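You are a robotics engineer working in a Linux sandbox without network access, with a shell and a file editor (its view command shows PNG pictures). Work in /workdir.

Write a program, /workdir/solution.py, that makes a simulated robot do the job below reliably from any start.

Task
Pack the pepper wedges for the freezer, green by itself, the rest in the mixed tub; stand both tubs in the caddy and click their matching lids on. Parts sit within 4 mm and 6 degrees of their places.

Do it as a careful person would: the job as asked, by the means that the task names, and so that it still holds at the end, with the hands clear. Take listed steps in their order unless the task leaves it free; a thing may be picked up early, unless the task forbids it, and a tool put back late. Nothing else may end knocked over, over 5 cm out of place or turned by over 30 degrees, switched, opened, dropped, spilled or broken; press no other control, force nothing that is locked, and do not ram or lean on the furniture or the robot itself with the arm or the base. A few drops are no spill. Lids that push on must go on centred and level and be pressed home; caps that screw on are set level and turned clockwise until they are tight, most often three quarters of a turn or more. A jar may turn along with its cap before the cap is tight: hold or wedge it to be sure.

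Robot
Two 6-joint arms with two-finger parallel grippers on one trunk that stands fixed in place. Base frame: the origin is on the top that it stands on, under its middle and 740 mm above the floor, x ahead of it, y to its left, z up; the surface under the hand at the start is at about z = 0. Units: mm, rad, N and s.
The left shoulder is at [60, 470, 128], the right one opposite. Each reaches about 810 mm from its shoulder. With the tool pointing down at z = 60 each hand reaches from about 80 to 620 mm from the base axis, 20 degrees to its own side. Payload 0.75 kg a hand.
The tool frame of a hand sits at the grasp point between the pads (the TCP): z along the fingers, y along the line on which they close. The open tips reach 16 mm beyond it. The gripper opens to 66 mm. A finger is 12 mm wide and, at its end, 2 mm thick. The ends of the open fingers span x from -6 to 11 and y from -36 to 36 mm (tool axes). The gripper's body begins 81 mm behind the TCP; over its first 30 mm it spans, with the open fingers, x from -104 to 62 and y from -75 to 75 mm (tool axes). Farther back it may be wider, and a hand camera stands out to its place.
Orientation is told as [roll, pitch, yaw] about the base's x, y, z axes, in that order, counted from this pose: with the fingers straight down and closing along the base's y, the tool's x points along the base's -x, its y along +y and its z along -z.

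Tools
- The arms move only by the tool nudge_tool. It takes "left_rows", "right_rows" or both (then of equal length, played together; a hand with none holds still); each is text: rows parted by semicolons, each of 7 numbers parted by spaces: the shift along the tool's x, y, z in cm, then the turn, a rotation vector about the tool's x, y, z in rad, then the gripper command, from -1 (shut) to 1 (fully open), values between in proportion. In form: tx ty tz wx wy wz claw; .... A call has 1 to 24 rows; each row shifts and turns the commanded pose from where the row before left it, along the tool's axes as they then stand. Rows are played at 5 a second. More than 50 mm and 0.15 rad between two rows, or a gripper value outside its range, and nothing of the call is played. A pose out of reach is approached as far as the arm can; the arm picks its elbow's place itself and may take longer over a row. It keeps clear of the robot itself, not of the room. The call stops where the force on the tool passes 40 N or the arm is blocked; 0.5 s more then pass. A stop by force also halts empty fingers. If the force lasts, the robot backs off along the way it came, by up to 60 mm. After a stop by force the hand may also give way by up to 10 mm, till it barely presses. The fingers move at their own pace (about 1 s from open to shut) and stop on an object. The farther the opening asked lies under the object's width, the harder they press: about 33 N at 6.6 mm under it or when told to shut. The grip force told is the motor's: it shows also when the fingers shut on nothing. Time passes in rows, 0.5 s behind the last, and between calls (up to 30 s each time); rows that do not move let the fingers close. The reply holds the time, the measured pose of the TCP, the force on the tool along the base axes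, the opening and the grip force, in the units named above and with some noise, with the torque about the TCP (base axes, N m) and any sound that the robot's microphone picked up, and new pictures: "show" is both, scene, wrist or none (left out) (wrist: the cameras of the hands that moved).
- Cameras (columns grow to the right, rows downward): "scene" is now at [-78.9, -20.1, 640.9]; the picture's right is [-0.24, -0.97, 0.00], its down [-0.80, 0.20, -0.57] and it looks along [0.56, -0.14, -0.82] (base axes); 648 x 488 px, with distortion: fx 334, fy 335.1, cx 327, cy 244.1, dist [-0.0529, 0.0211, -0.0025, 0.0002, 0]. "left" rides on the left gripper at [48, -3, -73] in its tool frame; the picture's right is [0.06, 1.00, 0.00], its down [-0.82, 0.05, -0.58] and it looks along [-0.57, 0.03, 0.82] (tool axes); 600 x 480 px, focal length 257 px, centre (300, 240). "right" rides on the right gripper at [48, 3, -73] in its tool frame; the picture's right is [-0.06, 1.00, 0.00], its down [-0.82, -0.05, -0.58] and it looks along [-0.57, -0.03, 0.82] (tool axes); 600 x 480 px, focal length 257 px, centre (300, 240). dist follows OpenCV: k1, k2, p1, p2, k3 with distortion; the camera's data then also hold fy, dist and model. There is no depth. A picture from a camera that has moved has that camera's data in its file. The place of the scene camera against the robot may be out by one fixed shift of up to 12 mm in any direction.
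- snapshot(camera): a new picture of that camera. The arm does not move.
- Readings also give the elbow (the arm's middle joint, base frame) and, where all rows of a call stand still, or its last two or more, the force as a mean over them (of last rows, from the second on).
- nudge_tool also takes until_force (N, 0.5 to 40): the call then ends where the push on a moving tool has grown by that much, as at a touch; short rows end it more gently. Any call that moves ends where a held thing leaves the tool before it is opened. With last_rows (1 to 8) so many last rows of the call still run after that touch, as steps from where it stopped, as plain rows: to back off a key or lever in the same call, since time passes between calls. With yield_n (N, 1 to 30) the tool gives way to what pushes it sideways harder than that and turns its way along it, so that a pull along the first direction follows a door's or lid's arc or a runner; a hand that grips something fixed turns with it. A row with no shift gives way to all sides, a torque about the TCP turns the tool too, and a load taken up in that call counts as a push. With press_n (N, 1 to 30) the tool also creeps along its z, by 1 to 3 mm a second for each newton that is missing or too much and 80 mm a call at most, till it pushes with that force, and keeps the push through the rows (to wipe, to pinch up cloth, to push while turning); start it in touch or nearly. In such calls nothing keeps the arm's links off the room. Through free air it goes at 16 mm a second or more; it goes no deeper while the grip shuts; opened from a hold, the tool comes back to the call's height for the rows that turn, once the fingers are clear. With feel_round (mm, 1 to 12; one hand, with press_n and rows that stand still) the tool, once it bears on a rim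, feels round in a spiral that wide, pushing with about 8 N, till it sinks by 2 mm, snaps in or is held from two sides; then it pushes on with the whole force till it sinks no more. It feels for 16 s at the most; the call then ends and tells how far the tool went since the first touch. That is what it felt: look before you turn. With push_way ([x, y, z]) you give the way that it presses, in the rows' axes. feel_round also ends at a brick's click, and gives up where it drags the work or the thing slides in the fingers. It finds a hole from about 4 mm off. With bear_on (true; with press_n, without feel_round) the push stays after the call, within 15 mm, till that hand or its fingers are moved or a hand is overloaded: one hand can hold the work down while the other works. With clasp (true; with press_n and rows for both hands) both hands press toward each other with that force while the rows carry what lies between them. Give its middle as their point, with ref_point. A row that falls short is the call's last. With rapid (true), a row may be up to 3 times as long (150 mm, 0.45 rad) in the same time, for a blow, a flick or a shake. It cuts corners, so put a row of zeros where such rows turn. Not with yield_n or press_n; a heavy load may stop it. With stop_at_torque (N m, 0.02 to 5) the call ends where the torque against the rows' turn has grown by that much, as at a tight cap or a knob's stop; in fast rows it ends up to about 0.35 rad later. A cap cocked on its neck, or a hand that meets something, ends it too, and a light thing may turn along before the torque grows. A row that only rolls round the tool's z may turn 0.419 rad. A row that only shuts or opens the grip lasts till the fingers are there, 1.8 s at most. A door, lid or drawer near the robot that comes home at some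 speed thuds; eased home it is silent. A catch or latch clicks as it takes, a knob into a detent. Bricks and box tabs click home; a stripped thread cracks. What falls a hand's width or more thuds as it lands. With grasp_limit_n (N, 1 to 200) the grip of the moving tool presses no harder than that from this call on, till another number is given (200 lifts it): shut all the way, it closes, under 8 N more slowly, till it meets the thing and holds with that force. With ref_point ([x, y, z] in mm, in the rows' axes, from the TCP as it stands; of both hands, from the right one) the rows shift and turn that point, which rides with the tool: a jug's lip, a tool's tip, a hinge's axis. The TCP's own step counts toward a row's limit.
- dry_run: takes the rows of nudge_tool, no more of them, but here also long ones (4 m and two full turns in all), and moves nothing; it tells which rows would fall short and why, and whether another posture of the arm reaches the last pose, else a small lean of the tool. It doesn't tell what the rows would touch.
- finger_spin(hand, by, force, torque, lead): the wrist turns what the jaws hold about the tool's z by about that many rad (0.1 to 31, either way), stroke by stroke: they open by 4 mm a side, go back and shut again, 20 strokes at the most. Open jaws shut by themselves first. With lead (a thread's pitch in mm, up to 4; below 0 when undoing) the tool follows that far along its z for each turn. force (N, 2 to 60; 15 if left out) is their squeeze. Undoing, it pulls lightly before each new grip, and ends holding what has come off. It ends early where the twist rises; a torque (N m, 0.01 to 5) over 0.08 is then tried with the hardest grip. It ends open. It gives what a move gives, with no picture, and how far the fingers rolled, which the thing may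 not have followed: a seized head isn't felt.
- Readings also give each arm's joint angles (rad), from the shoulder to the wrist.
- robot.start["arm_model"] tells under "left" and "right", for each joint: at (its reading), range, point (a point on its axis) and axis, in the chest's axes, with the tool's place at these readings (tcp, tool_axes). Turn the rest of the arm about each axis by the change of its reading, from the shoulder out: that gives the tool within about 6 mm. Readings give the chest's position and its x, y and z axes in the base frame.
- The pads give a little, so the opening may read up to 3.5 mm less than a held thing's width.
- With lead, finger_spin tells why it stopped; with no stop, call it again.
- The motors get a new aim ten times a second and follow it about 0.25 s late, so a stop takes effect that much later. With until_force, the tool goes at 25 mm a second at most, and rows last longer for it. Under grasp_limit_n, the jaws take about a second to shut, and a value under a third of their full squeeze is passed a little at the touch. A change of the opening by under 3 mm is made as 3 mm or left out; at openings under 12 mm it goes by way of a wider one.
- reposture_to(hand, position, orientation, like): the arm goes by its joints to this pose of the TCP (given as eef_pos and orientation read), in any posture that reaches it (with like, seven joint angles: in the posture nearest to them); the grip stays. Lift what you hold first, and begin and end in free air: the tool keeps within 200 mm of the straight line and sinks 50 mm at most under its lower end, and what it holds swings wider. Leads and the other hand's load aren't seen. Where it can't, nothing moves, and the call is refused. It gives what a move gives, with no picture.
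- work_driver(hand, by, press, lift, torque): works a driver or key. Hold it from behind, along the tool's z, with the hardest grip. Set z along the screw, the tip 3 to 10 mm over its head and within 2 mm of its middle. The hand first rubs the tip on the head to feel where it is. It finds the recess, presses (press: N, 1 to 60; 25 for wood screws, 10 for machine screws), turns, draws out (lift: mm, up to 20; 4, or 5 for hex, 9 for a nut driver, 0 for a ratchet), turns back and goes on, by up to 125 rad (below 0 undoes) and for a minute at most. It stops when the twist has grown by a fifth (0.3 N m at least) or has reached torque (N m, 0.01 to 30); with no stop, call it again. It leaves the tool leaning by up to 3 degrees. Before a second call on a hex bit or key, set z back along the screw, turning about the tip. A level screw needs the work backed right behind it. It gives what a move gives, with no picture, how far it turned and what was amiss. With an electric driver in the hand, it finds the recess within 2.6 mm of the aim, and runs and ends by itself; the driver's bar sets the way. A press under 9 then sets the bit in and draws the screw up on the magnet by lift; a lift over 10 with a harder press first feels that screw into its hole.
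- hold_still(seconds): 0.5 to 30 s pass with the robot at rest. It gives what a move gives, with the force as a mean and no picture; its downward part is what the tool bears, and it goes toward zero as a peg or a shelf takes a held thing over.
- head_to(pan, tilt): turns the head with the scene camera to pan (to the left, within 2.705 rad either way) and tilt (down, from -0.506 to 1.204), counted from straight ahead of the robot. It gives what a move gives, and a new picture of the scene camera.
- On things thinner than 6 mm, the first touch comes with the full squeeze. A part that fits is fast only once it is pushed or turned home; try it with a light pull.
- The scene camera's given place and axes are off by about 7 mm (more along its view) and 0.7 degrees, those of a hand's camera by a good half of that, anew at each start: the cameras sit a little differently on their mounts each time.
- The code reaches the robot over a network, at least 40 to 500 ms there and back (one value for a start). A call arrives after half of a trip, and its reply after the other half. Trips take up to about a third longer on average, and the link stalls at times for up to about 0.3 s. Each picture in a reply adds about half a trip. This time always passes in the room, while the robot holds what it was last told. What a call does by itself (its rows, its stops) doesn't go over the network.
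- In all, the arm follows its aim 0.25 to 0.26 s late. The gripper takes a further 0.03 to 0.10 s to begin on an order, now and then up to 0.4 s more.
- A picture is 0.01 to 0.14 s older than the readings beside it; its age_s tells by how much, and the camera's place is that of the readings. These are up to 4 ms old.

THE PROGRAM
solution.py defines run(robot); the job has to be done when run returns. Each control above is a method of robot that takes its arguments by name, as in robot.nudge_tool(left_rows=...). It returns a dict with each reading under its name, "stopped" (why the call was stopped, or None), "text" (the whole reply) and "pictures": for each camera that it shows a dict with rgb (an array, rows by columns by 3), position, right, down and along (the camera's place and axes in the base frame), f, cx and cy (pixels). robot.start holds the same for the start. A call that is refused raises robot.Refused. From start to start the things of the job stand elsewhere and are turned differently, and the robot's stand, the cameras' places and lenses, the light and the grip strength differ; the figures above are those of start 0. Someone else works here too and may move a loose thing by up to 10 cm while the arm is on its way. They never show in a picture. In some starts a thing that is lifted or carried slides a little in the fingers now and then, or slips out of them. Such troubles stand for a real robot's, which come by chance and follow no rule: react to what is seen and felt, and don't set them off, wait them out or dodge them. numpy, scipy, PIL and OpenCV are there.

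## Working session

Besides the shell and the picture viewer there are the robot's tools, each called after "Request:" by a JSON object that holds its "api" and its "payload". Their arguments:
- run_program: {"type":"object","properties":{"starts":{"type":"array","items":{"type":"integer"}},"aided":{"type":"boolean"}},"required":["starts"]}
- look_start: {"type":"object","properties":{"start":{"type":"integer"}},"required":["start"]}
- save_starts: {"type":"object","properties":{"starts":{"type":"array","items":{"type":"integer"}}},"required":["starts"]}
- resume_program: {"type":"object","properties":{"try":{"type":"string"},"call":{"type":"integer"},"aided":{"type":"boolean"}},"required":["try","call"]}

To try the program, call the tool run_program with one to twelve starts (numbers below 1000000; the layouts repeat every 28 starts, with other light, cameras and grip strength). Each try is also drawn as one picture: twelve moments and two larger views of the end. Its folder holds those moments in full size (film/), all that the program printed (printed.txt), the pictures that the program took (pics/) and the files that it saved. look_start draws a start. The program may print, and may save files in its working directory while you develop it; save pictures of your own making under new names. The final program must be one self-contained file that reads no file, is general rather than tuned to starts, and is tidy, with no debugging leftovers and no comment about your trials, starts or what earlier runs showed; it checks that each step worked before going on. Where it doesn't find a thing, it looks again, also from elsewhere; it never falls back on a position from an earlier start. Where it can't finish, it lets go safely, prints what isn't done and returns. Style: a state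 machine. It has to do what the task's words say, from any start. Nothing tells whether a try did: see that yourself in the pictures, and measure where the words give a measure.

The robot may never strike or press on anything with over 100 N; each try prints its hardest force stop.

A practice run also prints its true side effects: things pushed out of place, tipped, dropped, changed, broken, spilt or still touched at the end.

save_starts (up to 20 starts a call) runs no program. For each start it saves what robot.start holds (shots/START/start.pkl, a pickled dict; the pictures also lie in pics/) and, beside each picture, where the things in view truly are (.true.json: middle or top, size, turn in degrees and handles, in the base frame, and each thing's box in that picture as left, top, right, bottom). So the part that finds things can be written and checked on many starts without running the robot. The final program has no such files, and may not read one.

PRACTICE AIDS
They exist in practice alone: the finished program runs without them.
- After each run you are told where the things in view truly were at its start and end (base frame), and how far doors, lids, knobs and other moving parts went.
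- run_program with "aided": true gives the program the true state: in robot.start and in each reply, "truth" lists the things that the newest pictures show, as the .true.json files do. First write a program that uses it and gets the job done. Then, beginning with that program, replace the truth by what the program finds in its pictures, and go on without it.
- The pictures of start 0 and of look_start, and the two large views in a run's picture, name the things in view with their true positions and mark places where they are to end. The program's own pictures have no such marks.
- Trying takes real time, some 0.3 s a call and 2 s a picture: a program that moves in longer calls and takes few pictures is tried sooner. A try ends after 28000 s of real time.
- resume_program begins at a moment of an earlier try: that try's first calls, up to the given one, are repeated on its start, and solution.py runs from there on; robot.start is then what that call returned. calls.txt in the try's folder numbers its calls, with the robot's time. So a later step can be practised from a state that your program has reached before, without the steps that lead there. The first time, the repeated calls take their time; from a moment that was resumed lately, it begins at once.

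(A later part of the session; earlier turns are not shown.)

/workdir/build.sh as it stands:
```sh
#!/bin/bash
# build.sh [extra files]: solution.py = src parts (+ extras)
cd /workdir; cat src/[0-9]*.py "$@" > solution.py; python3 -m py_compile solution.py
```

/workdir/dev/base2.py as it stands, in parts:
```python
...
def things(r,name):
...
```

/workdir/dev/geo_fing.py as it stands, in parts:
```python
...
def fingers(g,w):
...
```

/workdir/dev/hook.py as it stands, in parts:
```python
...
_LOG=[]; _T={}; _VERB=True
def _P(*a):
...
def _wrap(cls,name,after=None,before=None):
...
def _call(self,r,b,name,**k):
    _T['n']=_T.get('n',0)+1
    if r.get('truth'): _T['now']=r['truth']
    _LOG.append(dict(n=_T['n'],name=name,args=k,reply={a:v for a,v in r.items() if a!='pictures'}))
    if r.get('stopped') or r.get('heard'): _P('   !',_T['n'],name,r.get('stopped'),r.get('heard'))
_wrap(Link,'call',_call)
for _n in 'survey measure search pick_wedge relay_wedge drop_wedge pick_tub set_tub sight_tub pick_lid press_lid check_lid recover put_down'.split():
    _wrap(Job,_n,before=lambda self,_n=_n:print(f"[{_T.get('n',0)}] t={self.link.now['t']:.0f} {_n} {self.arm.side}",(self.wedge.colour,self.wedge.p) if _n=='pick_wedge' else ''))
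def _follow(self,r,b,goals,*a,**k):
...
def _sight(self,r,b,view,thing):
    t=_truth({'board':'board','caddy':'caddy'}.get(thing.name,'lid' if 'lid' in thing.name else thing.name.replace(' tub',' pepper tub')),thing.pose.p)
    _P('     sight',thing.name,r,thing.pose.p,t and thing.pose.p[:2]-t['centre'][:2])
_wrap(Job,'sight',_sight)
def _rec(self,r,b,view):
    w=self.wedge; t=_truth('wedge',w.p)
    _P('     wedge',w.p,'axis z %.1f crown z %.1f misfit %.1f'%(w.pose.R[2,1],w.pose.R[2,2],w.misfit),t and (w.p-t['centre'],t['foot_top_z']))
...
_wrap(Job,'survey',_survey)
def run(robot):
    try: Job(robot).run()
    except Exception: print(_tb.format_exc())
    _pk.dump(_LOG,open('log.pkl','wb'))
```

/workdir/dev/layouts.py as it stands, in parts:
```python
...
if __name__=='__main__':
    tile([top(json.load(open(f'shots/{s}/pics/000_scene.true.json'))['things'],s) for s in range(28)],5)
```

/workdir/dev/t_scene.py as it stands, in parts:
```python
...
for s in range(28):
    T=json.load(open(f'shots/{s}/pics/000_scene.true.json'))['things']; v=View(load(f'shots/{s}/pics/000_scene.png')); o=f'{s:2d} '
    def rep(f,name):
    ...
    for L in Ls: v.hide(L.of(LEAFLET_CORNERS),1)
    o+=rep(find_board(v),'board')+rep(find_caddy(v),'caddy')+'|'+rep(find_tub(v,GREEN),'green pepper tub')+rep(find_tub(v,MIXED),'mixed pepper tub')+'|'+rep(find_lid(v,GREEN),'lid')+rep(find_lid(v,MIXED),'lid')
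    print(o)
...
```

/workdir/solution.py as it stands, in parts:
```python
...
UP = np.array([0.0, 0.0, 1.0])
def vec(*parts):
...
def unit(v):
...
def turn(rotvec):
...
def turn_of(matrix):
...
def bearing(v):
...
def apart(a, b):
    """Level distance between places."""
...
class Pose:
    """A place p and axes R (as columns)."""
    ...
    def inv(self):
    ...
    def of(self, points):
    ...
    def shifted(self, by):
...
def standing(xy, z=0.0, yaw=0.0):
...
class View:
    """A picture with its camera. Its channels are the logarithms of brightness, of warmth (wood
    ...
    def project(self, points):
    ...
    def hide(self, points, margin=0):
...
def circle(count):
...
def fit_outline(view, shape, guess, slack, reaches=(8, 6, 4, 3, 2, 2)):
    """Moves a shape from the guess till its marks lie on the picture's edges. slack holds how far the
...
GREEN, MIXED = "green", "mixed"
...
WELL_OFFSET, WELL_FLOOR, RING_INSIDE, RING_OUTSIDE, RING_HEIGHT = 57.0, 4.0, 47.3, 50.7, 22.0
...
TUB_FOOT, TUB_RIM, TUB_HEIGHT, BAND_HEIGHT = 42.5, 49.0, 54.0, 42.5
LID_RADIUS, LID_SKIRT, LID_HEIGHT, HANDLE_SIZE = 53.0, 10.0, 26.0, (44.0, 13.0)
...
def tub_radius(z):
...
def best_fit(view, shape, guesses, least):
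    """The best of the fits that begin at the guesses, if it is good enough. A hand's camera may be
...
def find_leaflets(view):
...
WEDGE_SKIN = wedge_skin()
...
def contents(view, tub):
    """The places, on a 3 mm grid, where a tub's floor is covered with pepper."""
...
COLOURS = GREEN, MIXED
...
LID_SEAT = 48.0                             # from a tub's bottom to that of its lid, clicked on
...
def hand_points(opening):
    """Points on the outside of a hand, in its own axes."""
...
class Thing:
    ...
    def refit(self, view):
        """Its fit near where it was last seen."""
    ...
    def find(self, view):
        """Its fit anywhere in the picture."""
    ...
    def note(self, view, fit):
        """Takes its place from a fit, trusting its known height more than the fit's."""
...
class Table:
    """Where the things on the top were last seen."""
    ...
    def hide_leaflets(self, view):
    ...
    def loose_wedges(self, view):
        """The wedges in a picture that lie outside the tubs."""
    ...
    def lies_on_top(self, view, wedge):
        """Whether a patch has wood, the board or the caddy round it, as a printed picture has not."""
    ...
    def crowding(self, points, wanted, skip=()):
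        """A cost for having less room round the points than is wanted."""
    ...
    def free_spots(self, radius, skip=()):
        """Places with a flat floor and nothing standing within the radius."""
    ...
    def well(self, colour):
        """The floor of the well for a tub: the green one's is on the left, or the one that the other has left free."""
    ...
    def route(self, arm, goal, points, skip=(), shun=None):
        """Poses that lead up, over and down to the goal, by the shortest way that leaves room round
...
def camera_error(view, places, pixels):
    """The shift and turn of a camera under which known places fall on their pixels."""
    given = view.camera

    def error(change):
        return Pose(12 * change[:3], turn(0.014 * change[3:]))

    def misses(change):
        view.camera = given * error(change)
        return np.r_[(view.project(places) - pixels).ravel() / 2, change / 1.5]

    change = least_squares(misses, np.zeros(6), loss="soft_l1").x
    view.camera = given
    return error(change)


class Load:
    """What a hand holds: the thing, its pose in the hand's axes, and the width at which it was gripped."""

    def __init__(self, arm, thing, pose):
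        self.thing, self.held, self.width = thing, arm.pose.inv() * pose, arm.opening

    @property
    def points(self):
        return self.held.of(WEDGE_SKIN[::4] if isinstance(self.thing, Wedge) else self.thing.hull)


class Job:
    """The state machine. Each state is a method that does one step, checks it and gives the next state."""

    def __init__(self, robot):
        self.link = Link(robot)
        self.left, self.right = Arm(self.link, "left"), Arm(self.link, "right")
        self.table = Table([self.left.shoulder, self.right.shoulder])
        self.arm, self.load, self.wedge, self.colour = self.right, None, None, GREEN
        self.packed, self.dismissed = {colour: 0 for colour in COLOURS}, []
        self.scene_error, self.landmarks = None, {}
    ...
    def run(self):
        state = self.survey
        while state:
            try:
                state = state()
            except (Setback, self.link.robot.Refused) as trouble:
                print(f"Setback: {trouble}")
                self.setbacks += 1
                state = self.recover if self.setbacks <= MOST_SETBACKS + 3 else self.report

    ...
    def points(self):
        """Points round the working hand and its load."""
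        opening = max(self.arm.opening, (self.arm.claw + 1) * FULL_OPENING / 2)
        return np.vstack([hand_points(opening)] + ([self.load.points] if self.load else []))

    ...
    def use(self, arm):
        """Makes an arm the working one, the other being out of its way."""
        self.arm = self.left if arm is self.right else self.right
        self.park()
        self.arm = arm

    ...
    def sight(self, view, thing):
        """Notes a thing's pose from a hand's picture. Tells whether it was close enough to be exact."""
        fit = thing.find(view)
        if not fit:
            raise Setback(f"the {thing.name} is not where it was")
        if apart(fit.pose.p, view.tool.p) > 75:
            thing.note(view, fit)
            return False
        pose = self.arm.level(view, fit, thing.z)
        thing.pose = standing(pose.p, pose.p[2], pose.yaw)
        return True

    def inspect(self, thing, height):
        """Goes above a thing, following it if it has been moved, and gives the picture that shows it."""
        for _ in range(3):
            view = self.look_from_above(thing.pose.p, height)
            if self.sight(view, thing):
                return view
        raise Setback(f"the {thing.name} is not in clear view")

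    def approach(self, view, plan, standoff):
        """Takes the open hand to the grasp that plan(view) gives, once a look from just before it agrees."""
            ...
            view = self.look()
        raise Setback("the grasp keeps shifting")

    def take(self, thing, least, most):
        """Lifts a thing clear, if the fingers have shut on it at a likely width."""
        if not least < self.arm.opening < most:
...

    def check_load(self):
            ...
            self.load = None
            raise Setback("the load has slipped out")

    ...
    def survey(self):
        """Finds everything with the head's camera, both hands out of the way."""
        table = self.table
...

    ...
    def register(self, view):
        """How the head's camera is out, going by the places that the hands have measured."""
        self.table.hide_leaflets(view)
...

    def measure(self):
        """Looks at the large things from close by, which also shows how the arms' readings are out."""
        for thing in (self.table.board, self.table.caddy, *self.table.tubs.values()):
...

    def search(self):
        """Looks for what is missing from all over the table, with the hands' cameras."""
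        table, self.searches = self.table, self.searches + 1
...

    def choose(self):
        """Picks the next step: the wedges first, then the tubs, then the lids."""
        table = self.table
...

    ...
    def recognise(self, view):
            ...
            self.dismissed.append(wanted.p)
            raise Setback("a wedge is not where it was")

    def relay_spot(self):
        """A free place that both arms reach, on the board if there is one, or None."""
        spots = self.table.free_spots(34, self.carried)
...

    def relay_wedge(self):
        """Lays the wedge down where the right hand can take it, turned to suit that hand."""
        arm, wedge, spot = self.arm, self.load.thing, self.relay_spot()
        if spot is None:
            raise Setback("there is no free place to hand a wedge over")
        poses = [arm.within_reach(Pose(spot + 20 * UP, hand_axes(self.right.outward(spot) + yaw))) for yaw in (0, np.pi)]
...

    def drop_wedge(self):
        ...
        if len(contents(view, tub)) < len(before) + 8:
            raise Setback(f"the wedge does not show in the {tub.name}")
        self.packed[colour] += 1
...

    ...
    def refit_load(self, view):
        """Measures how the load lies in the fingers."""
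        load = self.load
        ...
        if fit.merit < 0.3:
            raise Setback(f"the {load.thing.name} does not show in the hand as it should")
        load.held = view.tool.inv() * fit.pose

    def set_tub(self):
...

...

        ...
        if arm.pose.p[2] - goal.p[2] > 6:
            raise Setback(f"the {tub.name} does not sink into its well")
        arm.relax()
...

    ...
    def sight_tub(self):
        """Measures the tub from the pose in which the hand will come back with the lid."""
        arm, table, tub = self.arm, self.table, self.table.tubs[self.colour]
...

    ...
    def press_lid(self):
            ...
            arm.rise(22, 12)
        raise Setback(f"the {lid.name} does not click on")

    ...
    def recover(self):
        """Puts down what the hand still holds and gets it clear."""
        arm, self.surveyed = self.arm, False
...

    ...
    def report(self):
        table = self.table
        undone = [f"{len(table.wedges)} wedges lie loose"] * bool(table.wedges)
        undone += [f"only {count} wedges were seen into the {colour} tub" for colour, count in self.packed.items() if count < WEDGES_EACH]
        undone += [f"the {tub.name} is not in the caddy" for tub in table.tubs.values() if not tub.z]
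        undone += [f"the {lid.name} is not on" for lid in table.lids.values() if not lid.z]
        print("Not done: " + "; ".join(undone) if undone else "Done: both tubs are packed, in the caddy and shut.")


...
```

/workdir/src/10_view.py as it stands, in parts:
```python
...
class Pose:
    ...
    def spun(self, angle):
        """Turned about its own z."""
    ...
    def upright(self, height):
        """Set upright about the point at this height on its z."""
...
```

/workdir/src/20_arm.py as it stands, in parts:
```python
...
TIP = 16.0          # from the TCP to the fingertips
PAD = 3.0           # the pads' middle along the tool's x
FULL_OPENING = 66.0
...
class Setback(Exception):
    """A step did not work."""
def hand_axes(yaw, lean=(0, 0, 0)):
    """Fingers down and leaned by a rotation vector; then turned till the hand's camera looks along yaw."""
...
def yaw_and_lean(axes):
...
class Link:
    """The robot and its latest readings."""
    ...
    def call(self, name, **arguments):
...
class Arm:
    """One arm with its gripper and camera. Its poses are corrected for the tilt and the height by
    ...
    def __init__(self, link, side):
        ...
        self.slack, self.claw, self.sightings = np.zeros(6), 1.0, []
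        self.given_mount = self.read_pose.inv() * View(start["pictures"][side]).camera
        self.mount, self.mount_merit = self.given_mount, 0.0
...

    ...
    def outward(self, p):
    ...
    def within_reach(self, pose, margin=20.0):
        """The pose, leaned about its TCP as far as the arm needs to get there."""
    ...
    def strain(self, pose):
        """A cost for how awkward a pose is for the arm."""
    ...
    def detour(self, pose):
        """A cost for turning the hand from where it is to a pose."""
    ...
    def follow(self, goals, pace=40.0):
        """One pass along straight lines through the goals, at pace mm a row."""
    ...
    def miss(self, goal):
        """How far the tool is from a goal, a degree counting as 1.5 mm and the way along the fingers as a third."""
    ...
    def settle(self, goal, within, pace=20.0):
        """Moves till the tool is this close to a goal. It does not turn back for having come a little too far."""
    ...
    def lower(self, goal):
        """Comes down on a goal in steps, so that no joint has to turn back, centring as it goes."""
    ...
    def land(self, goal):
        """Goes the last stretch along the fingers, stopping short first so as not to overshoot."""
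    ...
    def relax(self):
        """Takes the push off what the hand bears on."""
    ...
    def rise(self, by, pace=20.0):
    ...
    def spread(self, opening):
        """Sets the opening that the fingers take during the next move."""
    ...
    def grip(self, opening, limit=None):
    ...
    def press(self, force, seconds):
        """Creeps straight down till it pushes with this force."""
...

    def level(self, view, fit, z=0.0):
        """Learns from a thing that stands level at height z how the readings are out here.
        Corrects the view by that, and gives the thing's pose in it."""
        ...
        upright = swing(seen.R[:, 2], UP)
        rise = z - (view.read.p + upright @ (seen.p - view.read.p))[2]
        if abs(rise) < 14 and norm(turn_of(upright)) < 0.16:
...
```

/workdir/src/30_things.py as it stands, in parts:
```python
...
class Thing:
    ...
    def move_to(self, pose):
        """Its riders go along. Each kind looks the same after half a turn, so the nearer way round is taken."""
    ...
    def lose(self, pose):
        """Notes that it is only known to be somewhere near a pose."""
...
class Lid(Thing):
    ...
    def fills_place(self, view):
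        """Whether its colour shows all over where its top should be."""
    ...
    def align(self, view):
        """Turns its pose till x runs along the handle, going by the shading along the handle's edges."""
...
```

```bash
cd /workdir; cat > src/60_grasps.py <<'EOF'


# ----------------------------------------------------------------------------- choosing poses

# The wedge's axis to close along, the pads' place on its z, the tips' height over the floor, and a cost.
WEDGE_GRIPS = (1, 3.0, 4.5, 0.0), (0, -3.5, 3.0, 0.9), (2, 1.0, 3.5, 2.5)
PITCHES = 0.0, -0.14, 0.14, -0.28, 0.28, -0.42, 0.42
TURNS = np.radians(np.arange(0, 360, 15))


def cheapest(options):
    """The option with the least cost, which each holds in its first place."""
    return min(options, key=lambda option: option[0])


def easiest(arm, options):
    """The pose of the cheapest option, the turn from where the hand is counted in."""
    return cheapest([(cost + arm.detour(pose), pose) for cost, pose in options])[1]


def viewpoint(arm, table, place, height, points, skip=(), aside=0.0):
    """A pose above a place, from which the hand's camera shows it, with the hand turned aside by about so much."""
    options = []
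    for twist in np.arange(-2.7, 2.71, 0.3):
        for back in (0, 25, 50):
            p = vec(place[:2], height) + back * unit(vec(300, arm.shoulder[1] / 2, 0) - place * [1, 1, 0])
            pose = arm.within_reach(Pose(p, hand_axes(arm.outward(place) + twist)))
            cost = arm.strain(pose) + table.crowding(pose.of(points), 30, skip) + back / 15
            options.append((cost + max(aside - abs(twist), 0), pose))
    return cheapest(options)[1]


def lean_needed(arm, place):
    return arm.within_reach(Pose(vec(place[:2], 45), hand_axes(arm.outward(place)))).lean


def tip_points(*widths):
    return np.array([[x, side * width / 2, TIP] for x in (-2, 8) for side in (-1, 1) for width in widths])


def over_floor(table, pose, points, height):
    """The pose, moved along the fingers till the lowest of its points is so high over its floor."""
    points = pose.of(points)
    return pose * Pose([0, 0, (table.floor(points, 4) + height - points[:, 2]).max() / pose.R[2, 2]])


def wedge_grasp(arm, table, wedge, failed):
    """The best pose to take a wedge from, and the opening for it. It shuns ways of closing that have failed."""
    skin, options = wedge.pose.of(WEDGE_SKIN), []
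    for axis, offset, height, cost in WEDGE_GRIPS:
        way = wedge.pose.R[:, axis]
        if abs(way[2]) > 0.65:
            continue
        across = unit(way * [1, 1, 0])
        middle, extent = wedge.pose.of([0, 0, offset]), skin @ across
        middle += across * ((extent.min() + extent.max()) / 2 - middle @ across)
        cost += 6 * way[2] ** 2 + 0.8 * sum(abs(across @ earlier) > 0.9 for earlier in failed)
        for flip in (-1, 1):
            pose = arm.within_reach(Pose(vec(middle[:2], 45), hand_axes(bearing(across) + flip * np.pi / 2)))
            pose = pose.shifted(vec(middle[:2], wedge.p[2]) - pose.of([PAD, 0, TIP - 6]))
            for spare in (18, 10):
                width = np.ptp(extent)
                grasp = over_floor(table, pose, tip_points(width, width + spare + 4), height)
                bite = skin[:, 2].max() - grasp.of(tip_points(width))[:, 2].reshape(2, 2).mean(0).max()
                total = cost + (18 - spare) / 10 + (max(10 - bite, 0) / (3 if axis else 2)) ** 2
                total += arm.strain(grasp) + arm.detour(grasp) + table.crowding(grasp.of(hand_points(width + spare)), 9, [wedge])
                options.append((total, grasp, width + spare))
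    return cheapest(options)[1:]


def release_in_tub(arm, table, tub, covered, opening):
    """A pose with the fingers in a tub, clear of its wall and beside the wedges already in it, or else above them."""
    options, points, yaw = [], hand_points(opening), yaw_and_lean(arm.pose.R)[0]
    for aside in (0, -0.5, 0.5, -1.0, 1.0):
        axes = arm.within_reach(Pose(tub.pose.p + 45 * UP, hand_axes(yaw + aside))).R
        for x in range(-24, 25, 4):
            for y in range(-12, 13, 6):
                tips = tub.pose.p + axes @ [x, y, 0] * [1, 1, 0]
                beneath = (apart(covered, tips) < 19).sum()
                pose = Pose(tips + (29 + min(beneath / 2, 13)) * UP - axes @ [PAD, 0, TIP], axes)
                inside = tub.pose.inv().of(pose.of(points))
                inside = inside[inside[:, 2] < TUB_HEIGHT + 6]
                room = (tub_radius(inside[:, 2]) - apart(inside, vec(0, 0))).min()
                options.append((max(7 - room, 0) + beneath / 15 - min(abs(x), 20) / 10 + abs(aside) / 3, pose))
    options.sort(key=lambda option: option[0])
    return cheapest([(cost + arm.strain(pose) + table.crowding(pose.of(points), 16, [tub]), pose) for cost, pose in options[:60]])[1]


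def tub_hold(flip, pitch):
    """The hand's pose in a tub's axes, with the wall between the pads."""
    taper = np.arctan2(TUB_RIM - TUB_FOOT, TUB_HEIGHT)
    axes = turn([0, taper, 0]) @ hand_axes(flip * np.pi / 2, [0, pitch, 0])
    return Pose(vec(tub_radius(45) - 1, 0, 45) - axes @ [PAD, 0, 6], axes)


def lid_hold(pitch):
    """The hand's pose in a lid's axes, with the handle between the pads."""
    axes = hand_axes(0, [0, pitch, 0])
    return Pose(vec(0, 0, LID_SKIRT + 10 + 5 * abs(pitch)) - axes @ [PAD, 0, TIP - 6], axes)


def turned_options(arm, table, thing, pose, hold, turns=TURNS):
    """(cost, pose) for the hand that holds a round thing at a pose, turned each way."""
    hands = [pose.spun(angle) * hold for angle in turns]
    return [(arm.strain(hand) + table.crowding(hand.of(hand_points(30)), 16, [thing]), hand) for hand in hands]
EOF
cat > src/70_job.py <<'EOF'


# ----------------------------------------------------------------------------- the job

WEDGES_EACH = 3         # by the leaflet
HEAD_PANS, HEAD_TILT = (-0.2, -0.65, 0.3), 0.95
SOFT_GRIP, FIRM_GRIP = 6, 200
MOST_SETBACKS, MOST_SEARCHES, MOST_TRIES = 8, 3, 5


def camera_error(view, places, pixels):
    """The shift and turn of a camera under which known places fall on their pixels."""
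    given = view.camera

    def error(change):
        return Pose(12 * change[:3], turn(0.014 * change[3:]))

    def misses(change):
        view.camera = given * error(change)
        return np.r_[(view.project(places) - pixels).ravel() / 2, change / 1.5]

    change = least_squares(misses, np.zeros(6), loss="soft_l1").x
    view.camera = given
    return error(change)


class Load:
    """What a hand holds: the thing, its pose in the hand's axes, and the width at which it was gripped."""

    def __init__(self, arm, thing):
        self.thing, self.held, self.width = thing, arm.pose.inv() * thing.pose, arm.opening
        self.is_wedge = isinstance(thing, Wedge)

    @property
    def points(self):
        return self.held.of(WEDGE_SKIN if self.is_wedge else self.thing.hull)


class Job:
    """The state machine. Each state is a method that does one step, checks it and gives the next state."""

    def __init__(self, robot):
        self.link = Link(robot)
        self.left, self.right = Arm(self.link, "left"), Arm(self.link, "right")
        self.table = Table([self.left.shoulder, self.right.shoulder])
        self.arm, self.load, self.wedge, self.colour = self.right, None, None, GREEN
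        self.packed = {colour: 0 for colour in COLOURS}
        self.tries = []     # where the taking of a wedge has been tried in vain, and along which line
        self.scene_error, self.landmarks = None, {}
        self.lid_hand, self.lid_pitch = None, 0.0
        self.surveyed, self.searches, self.setbacks = False, 0, 0

    def run(self):
        state = self.survey
        while state:
            try:
                state = state()
            except (Setback, self.link.robot.Refused) as trouble:
                print(f"Setback: {trouble}")
                self.setbacks += 1
                state = (self.recover if self.setbacks <= MOST_SETBACKS else
                         self.withdraw if self.setbacks <= MOST_SETBACKS + 3 else self.report)

    # ------------------------------------------------------------------------- moving and looking

    @property
    def points(self):
        """Points round the working hand and its load."""
        opening = max(self.arm.opening, (self.arm.claw + 1) * FULL_OPENING / 2)
        return np.vstack([hand_points(opening)] + ([self.load.points] if self.load else []))

    @property
    def carried(self):
        return [self.load.thing] if self.load else []

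    def travel(self, goal):
        wedge = self.load and self.load.is_wedge and self.load.thing
        shun = next((tub.pose.p for tub in self.table.tubs.values() if wedge and tub.colour != wedge.colour), None)
        self.arm.follow(self.table.route(self.arm, goal, self.points, self.carried, shun), 30 if self.load else 45)

    def park(self):
        home = Pose([280, np.sign(self.arm.shoulder[1]) * 490, 260], hand_axes(0))
        if self.arm.miss(home) > 30:
            self.travel(home)

    def use(self, arm):
        """Makes an arm the working one, the other being out of its way."""
        self.arm = self.left if arm is self.right else self.right
        self.park()
        self.arm = arm

    def look(self):
        view = self.arm.look()
        self.table.hide_leaflets(view)
        if self.load and self.load.is_wedge:
            view.hide(view.tool.of(self.load.points), 14)
        return view

    def look_from_above(self, place, height, aside=0.0):
        self.travel(viewpoint(self.arm, self.table, place, height, self.points, self.carried, aside))
        return self.look()

    def sight(self, view, thing):
        """Notes a thing's pose from a hand's picture. Tells whether it shows, and close enough to be exact."""
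        fit = thing.find(view)
        if not fit:
            return False
        if apart(fit.pose.p, view.tool.p) > 85:
            thing.note(view, fit)
            return False
        if thing.askew:
            floor = float(self.table.floor(fit.pose.p))
            thing.move_to(fit.pose)
            if fit.pose.lean < 0.07 and abs(fit.pose.p[2] - floor) < 6:
                thing.put(standing(fit.pose.of(thing.middle * UP), floor, fit.pose.yaw))
        else:
            thing.move_to((fit.pose if thing.z else self.arm.level(view, fit)).upright(thing.middle))
        return True

    def inspect(self, thing, height):
        """Goes above a thing, following it if it has been moved, and gives the picture that shows it."""
        higher = 0
        for _ in range(4):
            place = thing.pose.p
            view = self.look_from_above(place, height + higher + 45 * thing.askew, higher / 30)
            if self.sight(view, thing):
                return view
            higher = 0 if apart(place, thing.pose.p) > 10 else higher + 40
        raise self.miss_of(thing)

    def miss_of(self, thing):
        if thing.base:
            thing.lose(thing.pose)
        return Setback(f"the {thing.name} is not where it was")

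    def approach(self, update, plan, standoff):
        """Takes the open hand to the grasp that plan() gives, once it still holds after
        update(view) has had a picture from just before it."""
        for looks in range(5):
            grasp = plan()
            if looks and self.arm.miss(grasp * Pose([0, 0, -standoff])) < 12:
                self.arm.follow([grasp * Pose([0, 0, -standoff / 2])], 20)
                self.arm.settle(grasp * Pose([0, 0, -standoff / 2]), 2.8)
                self.arm.land(grasp)
                return
            self.travel(grasp * Pose([0, 0, -standoff]))
            update(self.look())
        raise Setback("the grasp keeps shifting")

    def take(self, thing, least, most):
        """Lifts a thing clear, if the fingers have shut on it at a likely width."""
        self.surveyed = False
        if not least < self.arm.opening < most:
            raise Setback(f"the fingers have shut at {self.arm.opening:.0f} mm")
        self.load = Load(self.arm, thing)
        self.arm.rise(30, 12)
        self.check_load()

    def check_load(self):
        if self.arm.opening < self.load.width / 3:
            raise Setback("the load has slipped out")

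    def refit_load(self, view):
        """Measures how the load lies in the fingers."""
        load = self.load
        guesses = [view.tool * Pose([0, 0, slid]) * load.held for slid in (0, 8)]
        fit = max((fit_outline(view, load.thing.shape, guess, [6, 6, 6, 0.1, 0.1, 0.001], (14, 10, 8, 6, 4, 3, 2, 2))
                   for guess in guesses), key=lambda fit: fit.merit)
        if fit.merit < 0.25:
            raise Setback(f"the {load.thing.name} does not show in the hand as it should")
        load.held = view.tool.inv() * fit.pose

    def let_go(self, spare, rise):
        """Opens a little, lest the fingertips drag what they touch, and wider as the hand draws back."""
        opening = self.arm.opening
        self.arm.grip(opening + 8)
        self.load = None
        self.arm.spread(opening + spare)
        self.arm.follow([self.arm.pose * Pose([0, 0, -rise])], 15)

    # ------------------------------------------------------------------------- states: finding things

    def survey(self):
        """Finds everything with the head's camera, both hands out of the way."""
        table = self.table
        self.use(self.right)
        self.park()
        missing, wedges = [thing for thing in table.things if not thing.base], None
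        for pan in HEAD_PANS:
            picture = self.link.call("head_to", pan=pan, tilt=HEAD_TILT)["pictures"]["scene"]
            if self.landmarks and not self.scene_error:
                self.scene_error = self.register(View(picture))
            view = View(picture)
            view.camera = view.camera * (self.scene_error or Pose([0, 0, 0]))
            found = find_leaflets(view)
            table.leaflets = found + [old for old in table.leaflets if all(apart(old.p, new.p) > 300 for new in found)]
            table.hide_leaflets(view)
            for thing in list(missing):
                fit = thing.find(view)
                if fit:
                    thing.note(view, fit)
                    missing.remove(thing)
            for lid in table.lids.values():
                if lid.base and table.caddy not in missing and not lid.fills_place(view):
                    lid.lose(lid.pose)
            if wedges is None:
                wedges = [wedge for wedge in table.loose_wedges(view) if table.lies_on_top(view, wedge)]
            if table.leaflets and not missing:
                break
        table.wedges, self.surveyed = wedges, True
        for thing in missing:
            thing.askew = thing in table.vessels and bool(thing.pose)
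        if any(not thing.pose for thing in table.things[1:]):
            return self.search if self.searches < MOST_SEARCHES else self.withdraw
        return self.choose if self.scene_error else self.measure

    def register(self, view):
        """How the head's camera is out, going by the places that the hands have measured."""
        self.table.hide_leaflets(view)
        fits = [(place, thing.find(view)) for thing, place in self.landmarks.items()]
        pairs = [(place, view.project(fit.pose.p)) for place, fit in fits if fit and apart(place, fit.pose.p) < 45]
        return camera_error(view, *map(np.array, zip(*pairs))) if pairs else Pose([0, 0, 0])

    def measure(self):
        """Looks at the large things from close by, which also shows how the arms' readings are out."""
        for thing in (self.table.board, self.table.caddy, *self.table.tubs.values()):
            if thing.pose and thing not in self.landmarks:
                self.use(self.left if thing is self.table.board else self.right)
                self.inspect(thing, 135)
                self.landmarks[thing] = thing.pose.p
        return self.survey

    def search(self):
        """Looks for what is missing from all over the table, with the hands' cameras."""
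        table, self.searches = self.table, self.searches + 1
        for arm, places in ((self.left, ((200, 280), (380, 200), (200, 60))),
                            (self.right, ((200, -80), (380, -100), (250, -300), (460, -450)))):
            self.use(arm)
            arm.spread(FULL_OPENING)
            for place in places:
                view = self.look_from_above(vec(place, 0), 160 + 30 * self.searches, 0.8 * (self.searches - 1))
                for thing in table.things:
                    fit = not thing.pose and thing.find(view)
                    if fit:
                        thing.note(view, fit)
                table.wedges += [wedge for wedge in table.loose_wedges(view) if wedge.whole and apart(wedge.p, view.tool.p) < 220
                                 and table.lies_on_top(view, wedge) and all(apart(wedge.p, other.p) > 35 for other in table.wedges)]
        return self.choose if self.scene_error else self.survey

    def failed_at(self, place):
        return [line for there, line in self.tries if apart(there, place) < 25]

    def choose(self):
        """Picks the next step: the wedges first, then the tubs, then the lids."""
        table = self.table
        wedges = [wedge for wedge in table.wedges if not table.lids[wedge.colour].base and len(self.failed_at(wedge.p)) < MOST_TRIES]
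        if wedges:
            direct = [wedge for wedge in wedges if lean_needed(self.right, wedge.p) < max(0.17, lean_needed(self.left, wedge.p) + 0.07)]
            far = [wedge for wedge in wedges if wedge not in direct]
            relay = far and (not direct or self.arm is self.left and self.relay_spot() is not None)
            self.wedge = max(far if relay else direct,
                             key=lambda wedge: table.room(wedge.p * [1, 1, 0], [wedge]) - 40 * len(self.failed_at(wedge.p)))
            self.use(self.left if relay else self.right)
            return self.pick_wedge
        if not self.surveyed:
            return self.survey
        if min(self.packed.values()) < WEDGES_EACH and self.searches < 2 and not table.caddy.riders:
            return self.search
        self.use(self.right)
        for self.colour in COLOURS:
            if not table.tubs[self.colour].base:
                return self.pick_tub
        for self.colour in COLOURS:
            if not table.lids[self.colour].base:
                return self.pick_lid if table.lids[self.colour].askew else self.sight_tub
        return self.withdraw

    # ------------------------------------------------------------------------- states: wedges

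    def pick_wedge(self):
        arm, table = self.arm, self.table
        failed, line = self.failed_at(self.wedge.p), np.zeros(3)
        self.tries.append((self.wedge.p, line))

        def plan():
            grasp, opening = wedge_grasp(arm, table, self.wedge, failed)
            line[:] = grasp.R[:, 1]
            arm.spread(opening)
            return grasp

        arm.spread(46)
        self.recognise(self.look_from_above(self.wedge.p, 105, 0.8 * len(failed)))
        self.approach(self.recognise, plan, 42)
        table.wedges.remove(self.wedge)
        width = np.ptp(self.wedge.pose.of(WEDGE_SKIN) @ arm.pose.R[:, 1])
        for _ in range(2):
            if arm.grip(0, SOFT_GRIP) < width + 4:
                break
            arm.rise(2)     # the tips may drag on the floor
        self.take(self.wedge, 3.5, 39)
        self.tries.pop()
        return self.drop_wedge if arm is self.right else self.relay_wedge

    def recognise(self, view):
        """Finds the wanted wedge, those round it and the board in a hand's picture."""
        table, wanted = self.table, self.wedge
        board = table.board.refit(view) or table.board.find(view)
        if board and board.shown > 0.3 and board.errors[:3].max() < 2:
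            table.board.move_to(standing(self.arm.level(view, board).p, 0, board.pose.yaw))
        seen = [wedge for wedge in table.loose_wedges(view) if wedge.whole and apart(wedge.p, wanted.p) < 130]
        table.wedges.remove(wanted)
        for wedge in seen:
            wedge.fit(table.floor(wedge.p + 9 * circle(8)[0]).mean())
        seen = [wedge for wedge in seen if wedge.misfit < 2.5]
        table.wedges = [old for old in table.wedges if all(apart(old.p, new.p) > 22 for new in seen)] + seen
        self.wedge = min(seen, key=lambda wedge: apart(wedge.p, wanted.p) + 10 * (wedge.colour != wanted.colour), default=None)
        if not self.wedge or apart(self.wedge.p, wanted.p) > 35:
            raise Setback("a wedge is not where it was")

    def relay_spot(self):
        """A free place that both arms reach, on the board if there is one, or None."""
        spots = self.table.free_spots(34, self.carried)
        costs = sum(np.maximum(apart(spots, arm.shoulder) - 540, 0) / scale for arm, scale in ((self.right, 10), (self.left, 15)))
        costs = costs + np.maximum(205 - spots[:, 0], 0) / 12 + (spots[:, 2] == 0) + apart(spots, vec(250, 0)) / 100
        return spots[np.argmin(costs)] if len(spots) and costs.min() < 8 else None

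    def lay_wedge(self, pose):
        """Lays the wedge on the floor under a pose of the hand."""
        goal = over_floor(self.table, pose, np.vstack([self.load.points, tip_points(self.load.width) + 3 * UP]), 1.5)
        self.travel(goal.shifted(25 * UP))
        self.arm.land(goal)
        self.check_load()
        self.load.thing.p = goal.of(self.load.held.p)
        self.table.wedges.append(self.load.thing)
        self.let_go(14, 35)

    def relay_wedge(self):
        """Lays the wedge down where the right hand can take it, turned to suit that hand."""
        spot = self.relay_spot()
        if spot is None:
            raise Setback("there is no free place to hand a wedge over")
        poses = [self.arm.within_reach(Pose(spot + 20 * UP, hand_axes(self.right.outward(spot) + yaw))) for yaw in (0, np.pi)]
        self.lay_wedge(min(poses, key=self.arm.strain))
        return self.choose

    def drop_wedge(self):
        arm, colour = self.arm, self.load.thing.colour
        tub = self.table.tubs[colour]
        before = tub.contents(self.inspect(tub, 125))
        goal = release_in_tub(arm, self.table, tub, before, self.load.width + 8)
        arm.settle(goal * Pose([0, 0, -38]), 3.5)
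        arm.follow([goal], 14)
        self.check_load()
        self.let_go(8, 125 - goal.p[2])
        view = self.look()
        self.sight(view, tub)
        if len(tub.contents(view)) < len(before) + 8:
            raise Setback(f"the wedge does not show in the {tub.name}")
        self.packed[colour] += 1
        return self.choose

    # ------------------------------------------------------------------------- states: tubs

    def in_well(self, tub):
        return not tub.askew and apart(self.table.caddy.wells, tub.pose.p).min() < 9 and abs(tub.pose.p[2] - WELL_FLOOR) < 7

    def pick_tub(self):
        arm, table, tub = self.arm, self.table, self.table.tubs[self.colour]

        def update(view):
            if not self.sight(view, tub):
                raise self.miss_of(tub)

        def plan():
            return easiest(arm, [(cost + 2.0 * (apart(inside, hand.of([PAD, 0, TIP])) < 18).any(), hand)
                                 for cost, hand in turned_options(arm, table, tub, tub.pose, hold)])

        arm.spread(40)
        self.inspect(table.caddy, 135)
        inside = tub.contents(self.inspect(tub, 125))
        if self.in_well(tub):
            tub.put(standing(tub.pose.p, WELL_FLOOR), table.caddy)
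            return self.choose
        ends = tub.pose, standing(table.caddy.well(self.colour), WELL_FLOOR)
        holds = [(8 * pitch ** 2, tub_hold(flip, pitch)) for flip in (-1, 1) for pitch in PITCHES]
        hold = cheapest([(cost + sum(cheapest(turned_options(arm, table, tub, end, hold))[0] for end in ends), hold)
                         for cost, hold in holds])[1]
        arm.spread(28)
        self.approach(update, plan, 45)
        arm.grip(0, FIRM_GRIP)
        self.take(tub, 0.7, 6)
        return self.set_tub

    def carry_to(self, place):
        """The pose of the hand in which its load stands at a place."""
        load = self.load
        return easiest(self.arm, turned_options(self.arm, self.table, load.thing,
                                                standing(place, place[2], (self.arm.pose * load.held).yaw), load.held.inv()))

    def set_tub(self):
        arm, caddy, tub = self.arm, self.table.caddy, self.load.thing
        for looks in range(5):
            goal = self.carry_to(caddy.well(tub.colour))
            if looks and arm.miss(goal.shifted(34 * UP)) < 10:
                break
            self.travel(goal.shifted(34 * UP))
            view = self.look()
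            self.refit_load(view)
            view.doubt = 2, 0.012
            fit = caddy.refit(view)
            if not fit:
                raise self.miss_of(caddy)
            caddy.move_to(fit.pose.upright(RING_HEIGHT / 2))
        arm.settle(goal.shifted(25 * UP), 1.8, 12)
        arm.follow([goal.shifted(4 * UP)], 8)
        arm.press(3, 1.4)
        self.check_load()
        if arm.pose.p[2] - goal.p[2] > 8:
            raise Setback(f"the {tub.name} does not sink into its well")
        tub.put(standing(caddy.well(tub.colour), WELL_FLOOR), caddy)
        self.let_go(18, 40)
        arm.spread(40)
        self.inspect(tub, 125)
        if not self.in_well(tub):
            raise self.miss_of(tub)
        return self.choose

    # ------------------------------------------------------------------------- states: lids

    def sight_tub(self):
        """Measures the tub from the pose in which the hand will come back with the lid."""
        arm, table, tub = self.arm, self.table, self.table.tubs[self.colour]
        arm.spread(50)
        for looks in range(5):
            seat = standing(tub.pose.p, tub.pose.p[2] + LID_SEAT, table.caddy.pose.yaw)
            options = [(cost + arm.detour(hand) + 8 * pitch ** 2 + 6 * (quarter % 2), hand.shifted(22 * UP), pitch) for pitch in PITCHES
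                       for quarter, (cost, hand) in enumerate(turned_options(arm, table, tub, seat, lid_hold(pitch), TURNS[::6]))]
            _, hover, self.lid_pitch = cheapest(options)
            if looks and arm.miss(hover) < 10:
                self.lid_hand = arm.pose
                return self.pick_lid
            self.travel(hover)
            if not self.sight(self.look(), tub):
                self.inspect(tub, 150)
        raise self.miss_of(tub)

    def pick_lid(self):
        """Takes the lid by its handle. One that lies askew or far off is first put down in a better place."""
        arm, table, lid = self.arm, self.table, self.table.lids[self.colour]

        def update(view):
            if not self.sight(view, lid):
                raise self.miss_of(lid)
            lid.align(view)

        def plan():
            return easiest(arm, [(cost + 5 * (pitch != self.lid_pitch) + 8 * pitch ** 2, arm.within_reach(hand, 0)) for pitch in PITCHES
                                 for cost, hand in turned_options(arm, table, lid, lid.pose, lid_hold(pitch), (0, np.pi))])

        arm.spread(40)
        was_askew = lid.askew
        lid.align(self.inspect(lid, 95))
        if was_askew and not lid.askew:
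            return self.choose
        arm.spread(34)
        self.approach(update, plan, 44)
        lid.pose = lid.pose.spun(bearing(-arm.pose.R[:, 0] @ lid.pose.R))
        arm.grip(0, FIRM_GRIP)
        self.take(lid, 8, 16)
        planned = norm(turn_of(self.load.held.R @ lid_hold(self.lid_pitch).R)) < 0.1
        return self.press_lid if planned and not was_askew else self.put_down

    def press_lid(self):
        """Lowers the lid onto the tub and presses it home. If it rides on the rim, it is tried a little to each side."""
        arm, lid = self.arm, self.load.thing
        tub = self.table.tubs[lid.colour]
        self.travel(self.lid_hand)
        for shift in [0 * UP, *(2.5 * circle(6)[0][[0, 3, 1, 4, 2, 5]])]:
            self.refit_load(self.look())
            seat = standing(tub.pose.p + shift, tub.pose.p[2] + LID_SEAT, (self.lid_hand * self.load.held).yaw)
            goal, self.link.clicked = seat * self.load.held.inv(), False
            arm.lower(goal.shifted(9 * UP))
            arm.follow([goal.shifted(2 * UP)], 5)
            self.check_load()
            for force, seconds, lowest, highest in ((5, 1, -4, 8), (15, 2, -4, 4), (28, 2, -4, 3)):
                if not self.link.clicked and lowest < arm.pose.p[2] - goal.p[2] < highest:
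                    arm.press(force, seconds)
            sunk = goal.p[2] - arm.pose.p[2]
            arm.relax()
            if self.link.clicked:
                lid.put(seat, tub)
                self.let_go(14, 40)
                return self.check_lid
            arm.follow([goal.shifted(22 * UP)], 12)
            if sunk > 4:
                raise Setback(f"the {tub.name} is not under its lid")
        raise Setback(f"the {lid.name} does not click on")

    def check_lid(self):
        lid = self.table.lids[self.colour]
        self.arm.spread(40)
        self.arm.follow([self.lid_hand.shifted(35 * UP)])
        fit = best_fit(self.look(), lid.shape, [lid.pose], lid.least, askew=True)
        if not fit or abs(fit.pose.p[2] - lid.pose.p[2]) > 7 or fit.pose.lean > 0.1:
            raise self.miss_of(lid)
        return self.choose

    # ------------------------------------------------------------------------- states: trouble, and the end

    def recover(self):
        """Puts down what the hand still holds and gets it clear."""
        arm, load, self.surveyed = self.arm, self.load, False
        if load and arm.grip(0) > load.width / 3:
            return self.put_down
        if load and not load.is_wedge:
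            load.thing.lose(arm.pose * load.held)
        self.load = None
        if arm.pose.p[2] < 95:
            self.let_go(10, 95 - arm.pose.p[2])
        return self.survey

    def put_down(self):
        arm, table, load = self.arm, self.table, self.load
        spots = table.free_spots(34 if load.is_wedge else 70, self.carried)
        if not len(spots):
            raise Setback("there is no free place to put a thing down")
        reach = apart(spots, arm.shoulder)
        awkward = np.abs(reach - np.clip(reach, 230, 500)) + np.maximum(200 - spots[:, 0], 0) + 5 * spots[:, 2]
        spot = spots[np.argmin(apart(spots, arm.pose.p) + 3 * awkward)]
        if load.is_wedge:
            self.lay_wedge(viewpoint(arm, table, spot, 20, self.points, self.carried))
        else:
            self.travel(self.carry_to(spot).shifted(35 * UP))
            self.refit_load(self.look())
            goal = self.carry_to(spot)
            arm.follow([goal.shifted(20 * UP), goal.shifted(4 * UP)], 10)
            arm.press(3, 1.4)
            load.thing.put(standing(spot, spot[2], (goal * load.held).yaw))
            self.let_go(14, 45)
        return self.survey

    def withdraw(self):
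        """Lowers what is still held till it touches, lets go, and takes both hands away."""
        if self.load:
            self.arm.press(3, 5)
            self.let_go(14, 45)
        self.use(self.right)
        self.park()
        return self.report

    def report(self):
        table = self.table
        undone = [f"{len(table.wedges)} wedges lie loose"] * bool(table.wedges)
        undone += [f"only {count} wedges were seen into the {colour} tub" for colour, count in self.packed.items() if count < WEDGES_EACH]
        undone += [f"the {tub.name} is not in the caddy" for tub in table.tubs.values() if not tub.base]
        undone += [f"the {lid.name} is not on" for lid in table.lids.values() if not lid.base]
        print("Not done: " + "; ".join(undone) if undone else "Done: both tubs are packed, in the caddy and shut.")


def run(robot):
    Job(robot).run()
EOF
python3 - <<'EOF'
def sub(path,old,new,count=1):
    s=open(path).read(); assert s.count(old)>=1,(path,old); open(path,'w').write(s.replace(old,new,count))
a='/workdir/src/20_arm.py'
sub(a,'def level(self, view, fit, z=0.0):','def level(self, view, fit):')
sub(a,'stands level at height z how','stands on the top how')
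sub(a,'rise = z - (view','rise = -(view')
h='/workdir/dev/hook.py'
sub(h,"_LOG.append(dict(n=_T['n'],","_LOG.append(dict(state=_T.get('state'),n=_T['n'],")
sub(h,"recover put_down'","recover put_down withdraw'")
sub(h,"before=lambda self,_n=_n:print(","before=lambda self,_n=_n:_T.update(state=_n) or print(")
sub(h,"""    _P('     sight',thing.name,r,thing.pose.p,t and thing.pose.p[:2]-t['centre'][:2])""","""    _P('     sight',thing.name,r,thing.pose.p,t and thing.pose.p[:2]-t['centre'][:2],'merit %.2f'%(_T['fit'].merit if _T['fit'] else -1),'askew'*thing.askew)""")
sub(h,"def _rec(self","""_wrap(Thing,'find',lambda self,r,b,view:_T.update(fit=r))
_wrap(Caddy,'refit',lambda self,r,b,view:_P('     caddy refit',r and (r.pose.p-self.pose.p,'%.2f'%r.merit)))
_wrap(Arm,'look',lambda self,r,b:_LOG[-1].update(look=dict(tool=(r.tool.p,r.tool.R),camera=(r.camera.p,r.camera.R),mm=self.mount_merit)))
def _rec(self""")
sub(h,"""def run(robot):
    try: Job(robot).run()
    except Exception: print(_tb.format_exc())
""","""import builtins as _bi
_OUT=[]
def print(*a):
    s=' '.join(map(str,a)); _OUT.append(s)
    if s.startswith(('Setback','Done','Not done','Traceback')): _bi.print(f"[{_T.get('n')} {_T.get('state')}]",s[:2000 if s[0]=='T' else 170])
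def run(robot):
    t0=_tm.process_time(); job=Job(robot)
    try: job.run()
    except Exception: print(_tb.format_exc())
    _bi.print('calls',_T['n'],'t',job.link.now['t'],'cpu %.0f'%(_tm.process_time()-t0))
    open('trace.txt','w').write('\\n'.join(_OUT))
""")
EOF
cat > dev/t_survey.py <<'EOF'
# offline: the survey's perception on the 28 start pictures (arms not parked there)
from lib import *
import time
for s in range(28):
    T=json.load(open(f'shots/{s}/pics/000_scene.true.json'))['things']; v=View(load(f'shots/{s}/pics/000_scene.png')); t0=time.time()
    tb=Table([vec(60,470,128),vec(60,-470,128)]); L=find_leaflets(v); tb.leaflets=L; tb.hide_leaflets(v); out=[]
    for th,nm in zip(tb.things,('board','caddy','green pepper tub','mixed pepper tub','tub lid','tub lid')):
        f=th.find(v)
        if f:
            th.note(v,f); out.append('%.2f/%.0f'%(f.merit,min([apart(t['centre'],th.pose.p) for t in T if nm in t['name']]+[999])))
        else: out.append('----')
    W=tb.loose_wedges(v); W2=[w for w in W if tb.lies_on_top(v,w)]; TW=[t for t in T if 'wedge' in t['name']]
    d=[(min(TW,key=lambda t:apart(t['centre'],w.p)),w) for w in W2]
    print(s,len(L),*out,len(TW),len(W2),*['%.0f%s'%(apart(t['centre'],w.p),'' if ('green' in t['name'])==(w.colour==GREEN) else 'X') for t,w in d],'%.1fs'%(time.time()-t0))
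EOF
./build.sh dev/hook.py && python3 dev/t_survey.py; python3 -m pyflakes solution.py 2>&1 | head
```

```text
0 1 0.96/9 0.80/4 0.66/5 0.69/8 1.00/7 1.00/5 6 6 13 10 4 9 6 3 1.1s
1 2 0.92/1 0.60/6 0.64/9 0.64/12 ---- 1.00/7 6 6 6 2 3 3 4 5 1.2s
2 1 0.89/4 0.68/7 0.55/9 0.57/10 0.51/12 0.94/12 6 6 8 4 5 2 5 10 1.1s
3 1 0.96/16 0.74/13 0.67/13 0.75/14 1.00/16 1.00/10 6 6 17 14 13 23 8 16 1.0s
4 1 0.94/18 0.70/13 0.65/12 0.71/14 0.92/15 1.00/11 6 6 18 18 19 23 15 9 0.7s
5 1 0.90/23 0.68/18 0.60/20 0.56/22 0.86/20 1.00/17 6 5 14 24 22 23 20 0.6s
6 2 0.96/8 0.69/2 0.63/4 0.79/3 0.53/5 0.62/12 6 6 20 8 15 13 8 1 1.1s
7 2 0.75/13 0.62/15 0.51/23 0.58/19 1.00/23 1.00/22 6 6 18 17 16 11 10 10 1.1s
8 1 0.96/3 0.65/2 0.63/3 0.63/3 0.91/5 0.97/5 6 6 5 6 4 11 5 4 1.1s
9 2 0.94/8 0.72/4 0.70/7 0.70/10 0.85/8 0.94/7 6 6 12 7 1 9 4 3 1.1s
10 1 0.85/9 0.64/10 0.61/14 0.65/16 1.00/17 1.00/14 6 6 10 10 11 9 6 6 1.7s
11 1 0.85/1 0.77/2 0.63/4 0.67/5 1.00/5 1.00/5 6 6 6 3 5 1 3 5 1.1s
12 2 0.93/2 0.70/4 0.69/8 0.51/8 0.62/10 1.00/9 6 6 10 4 10 5 8 3 0.8s
13 2 0.92/8 0.70/6 0.57/7 0.66/9 1.00/11 0.99/8 6 6 8 11 9 6 9 7 0.7s
14 2 0.88/10 0.72/11 0.67/11 0.79/12 0.61/12 1.00/12 6 6 13 11 9 8 8 7 0.9s
15 2 0.79/24 0.57/28 0.54/29 0.66/42 1.00/50 0.92/39 6 6 28 21 25 23 21 18 1.2s
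16 1 0.84/4 0.67/3 0.58/2 0.68/4 ---- 0.86/7 6 6 20 7 6 14 7 6 1.2s
17 1 0.93/12 0.67/9 0.60/9 0.61/11 0.57/12 1.00/7 6 6 16 13 11 12 9 11 1.2s
18 2 0.86/11 0.72/9 0.72/7 0.75/8 0.67/10 1.00/7 6 6 15 15 10 6 7 7 1.0s
19 1 0.94/8 0.74/5 0.62/5 0.64/4 0.58/5 1.00/4 6 6 7 7 8 4 7 10 1.1s
20 2 0.92/12 0.70/10 0.65/16 0.57/18 1.00/23 0.99/19 6 6 18 16 13 3 9 3 0.9s
21 2 0.91/16 0.69/11 0.68/12 0.71/11 0.53/12 0.81/9 6 6 31 13 14 15 11 12 0.8s
22 1 0.88/7 0.74/6 0.62/5 0.63/5 0.62/5 0.71/9 6 6 2 11 10 8 8 6 0.7s
23 1 0.89/8 0.72/1 0.57/3 0.51/6 0.81/5 0.93/3 6 6 9 7 10 7 9 6 0.9s
24 2 0.92/15 0.70/12 0.64/12 0.62/16 1.00/17 0.99/12 6 6 11 8 7 15 14 11 1.0s
25 2 0.97/7 0.66/2 0.67/4 0.71/5 0.73/7 1.00/5 6 6 4 8 6 3 3 7 0.9s
26 1 0.91/11 0.71/7 0.56/7 0.64/12 1.00/17 1.00/10 6 6 6 6 7 11 11 17 1.1s
27 1 0.85/13 0.66/14 0.68/17 0.63/19 0.54/21 0.89/17 6 6 14 11 13 15 15 12 0.9s
python3.13: No module named pyflakes
```

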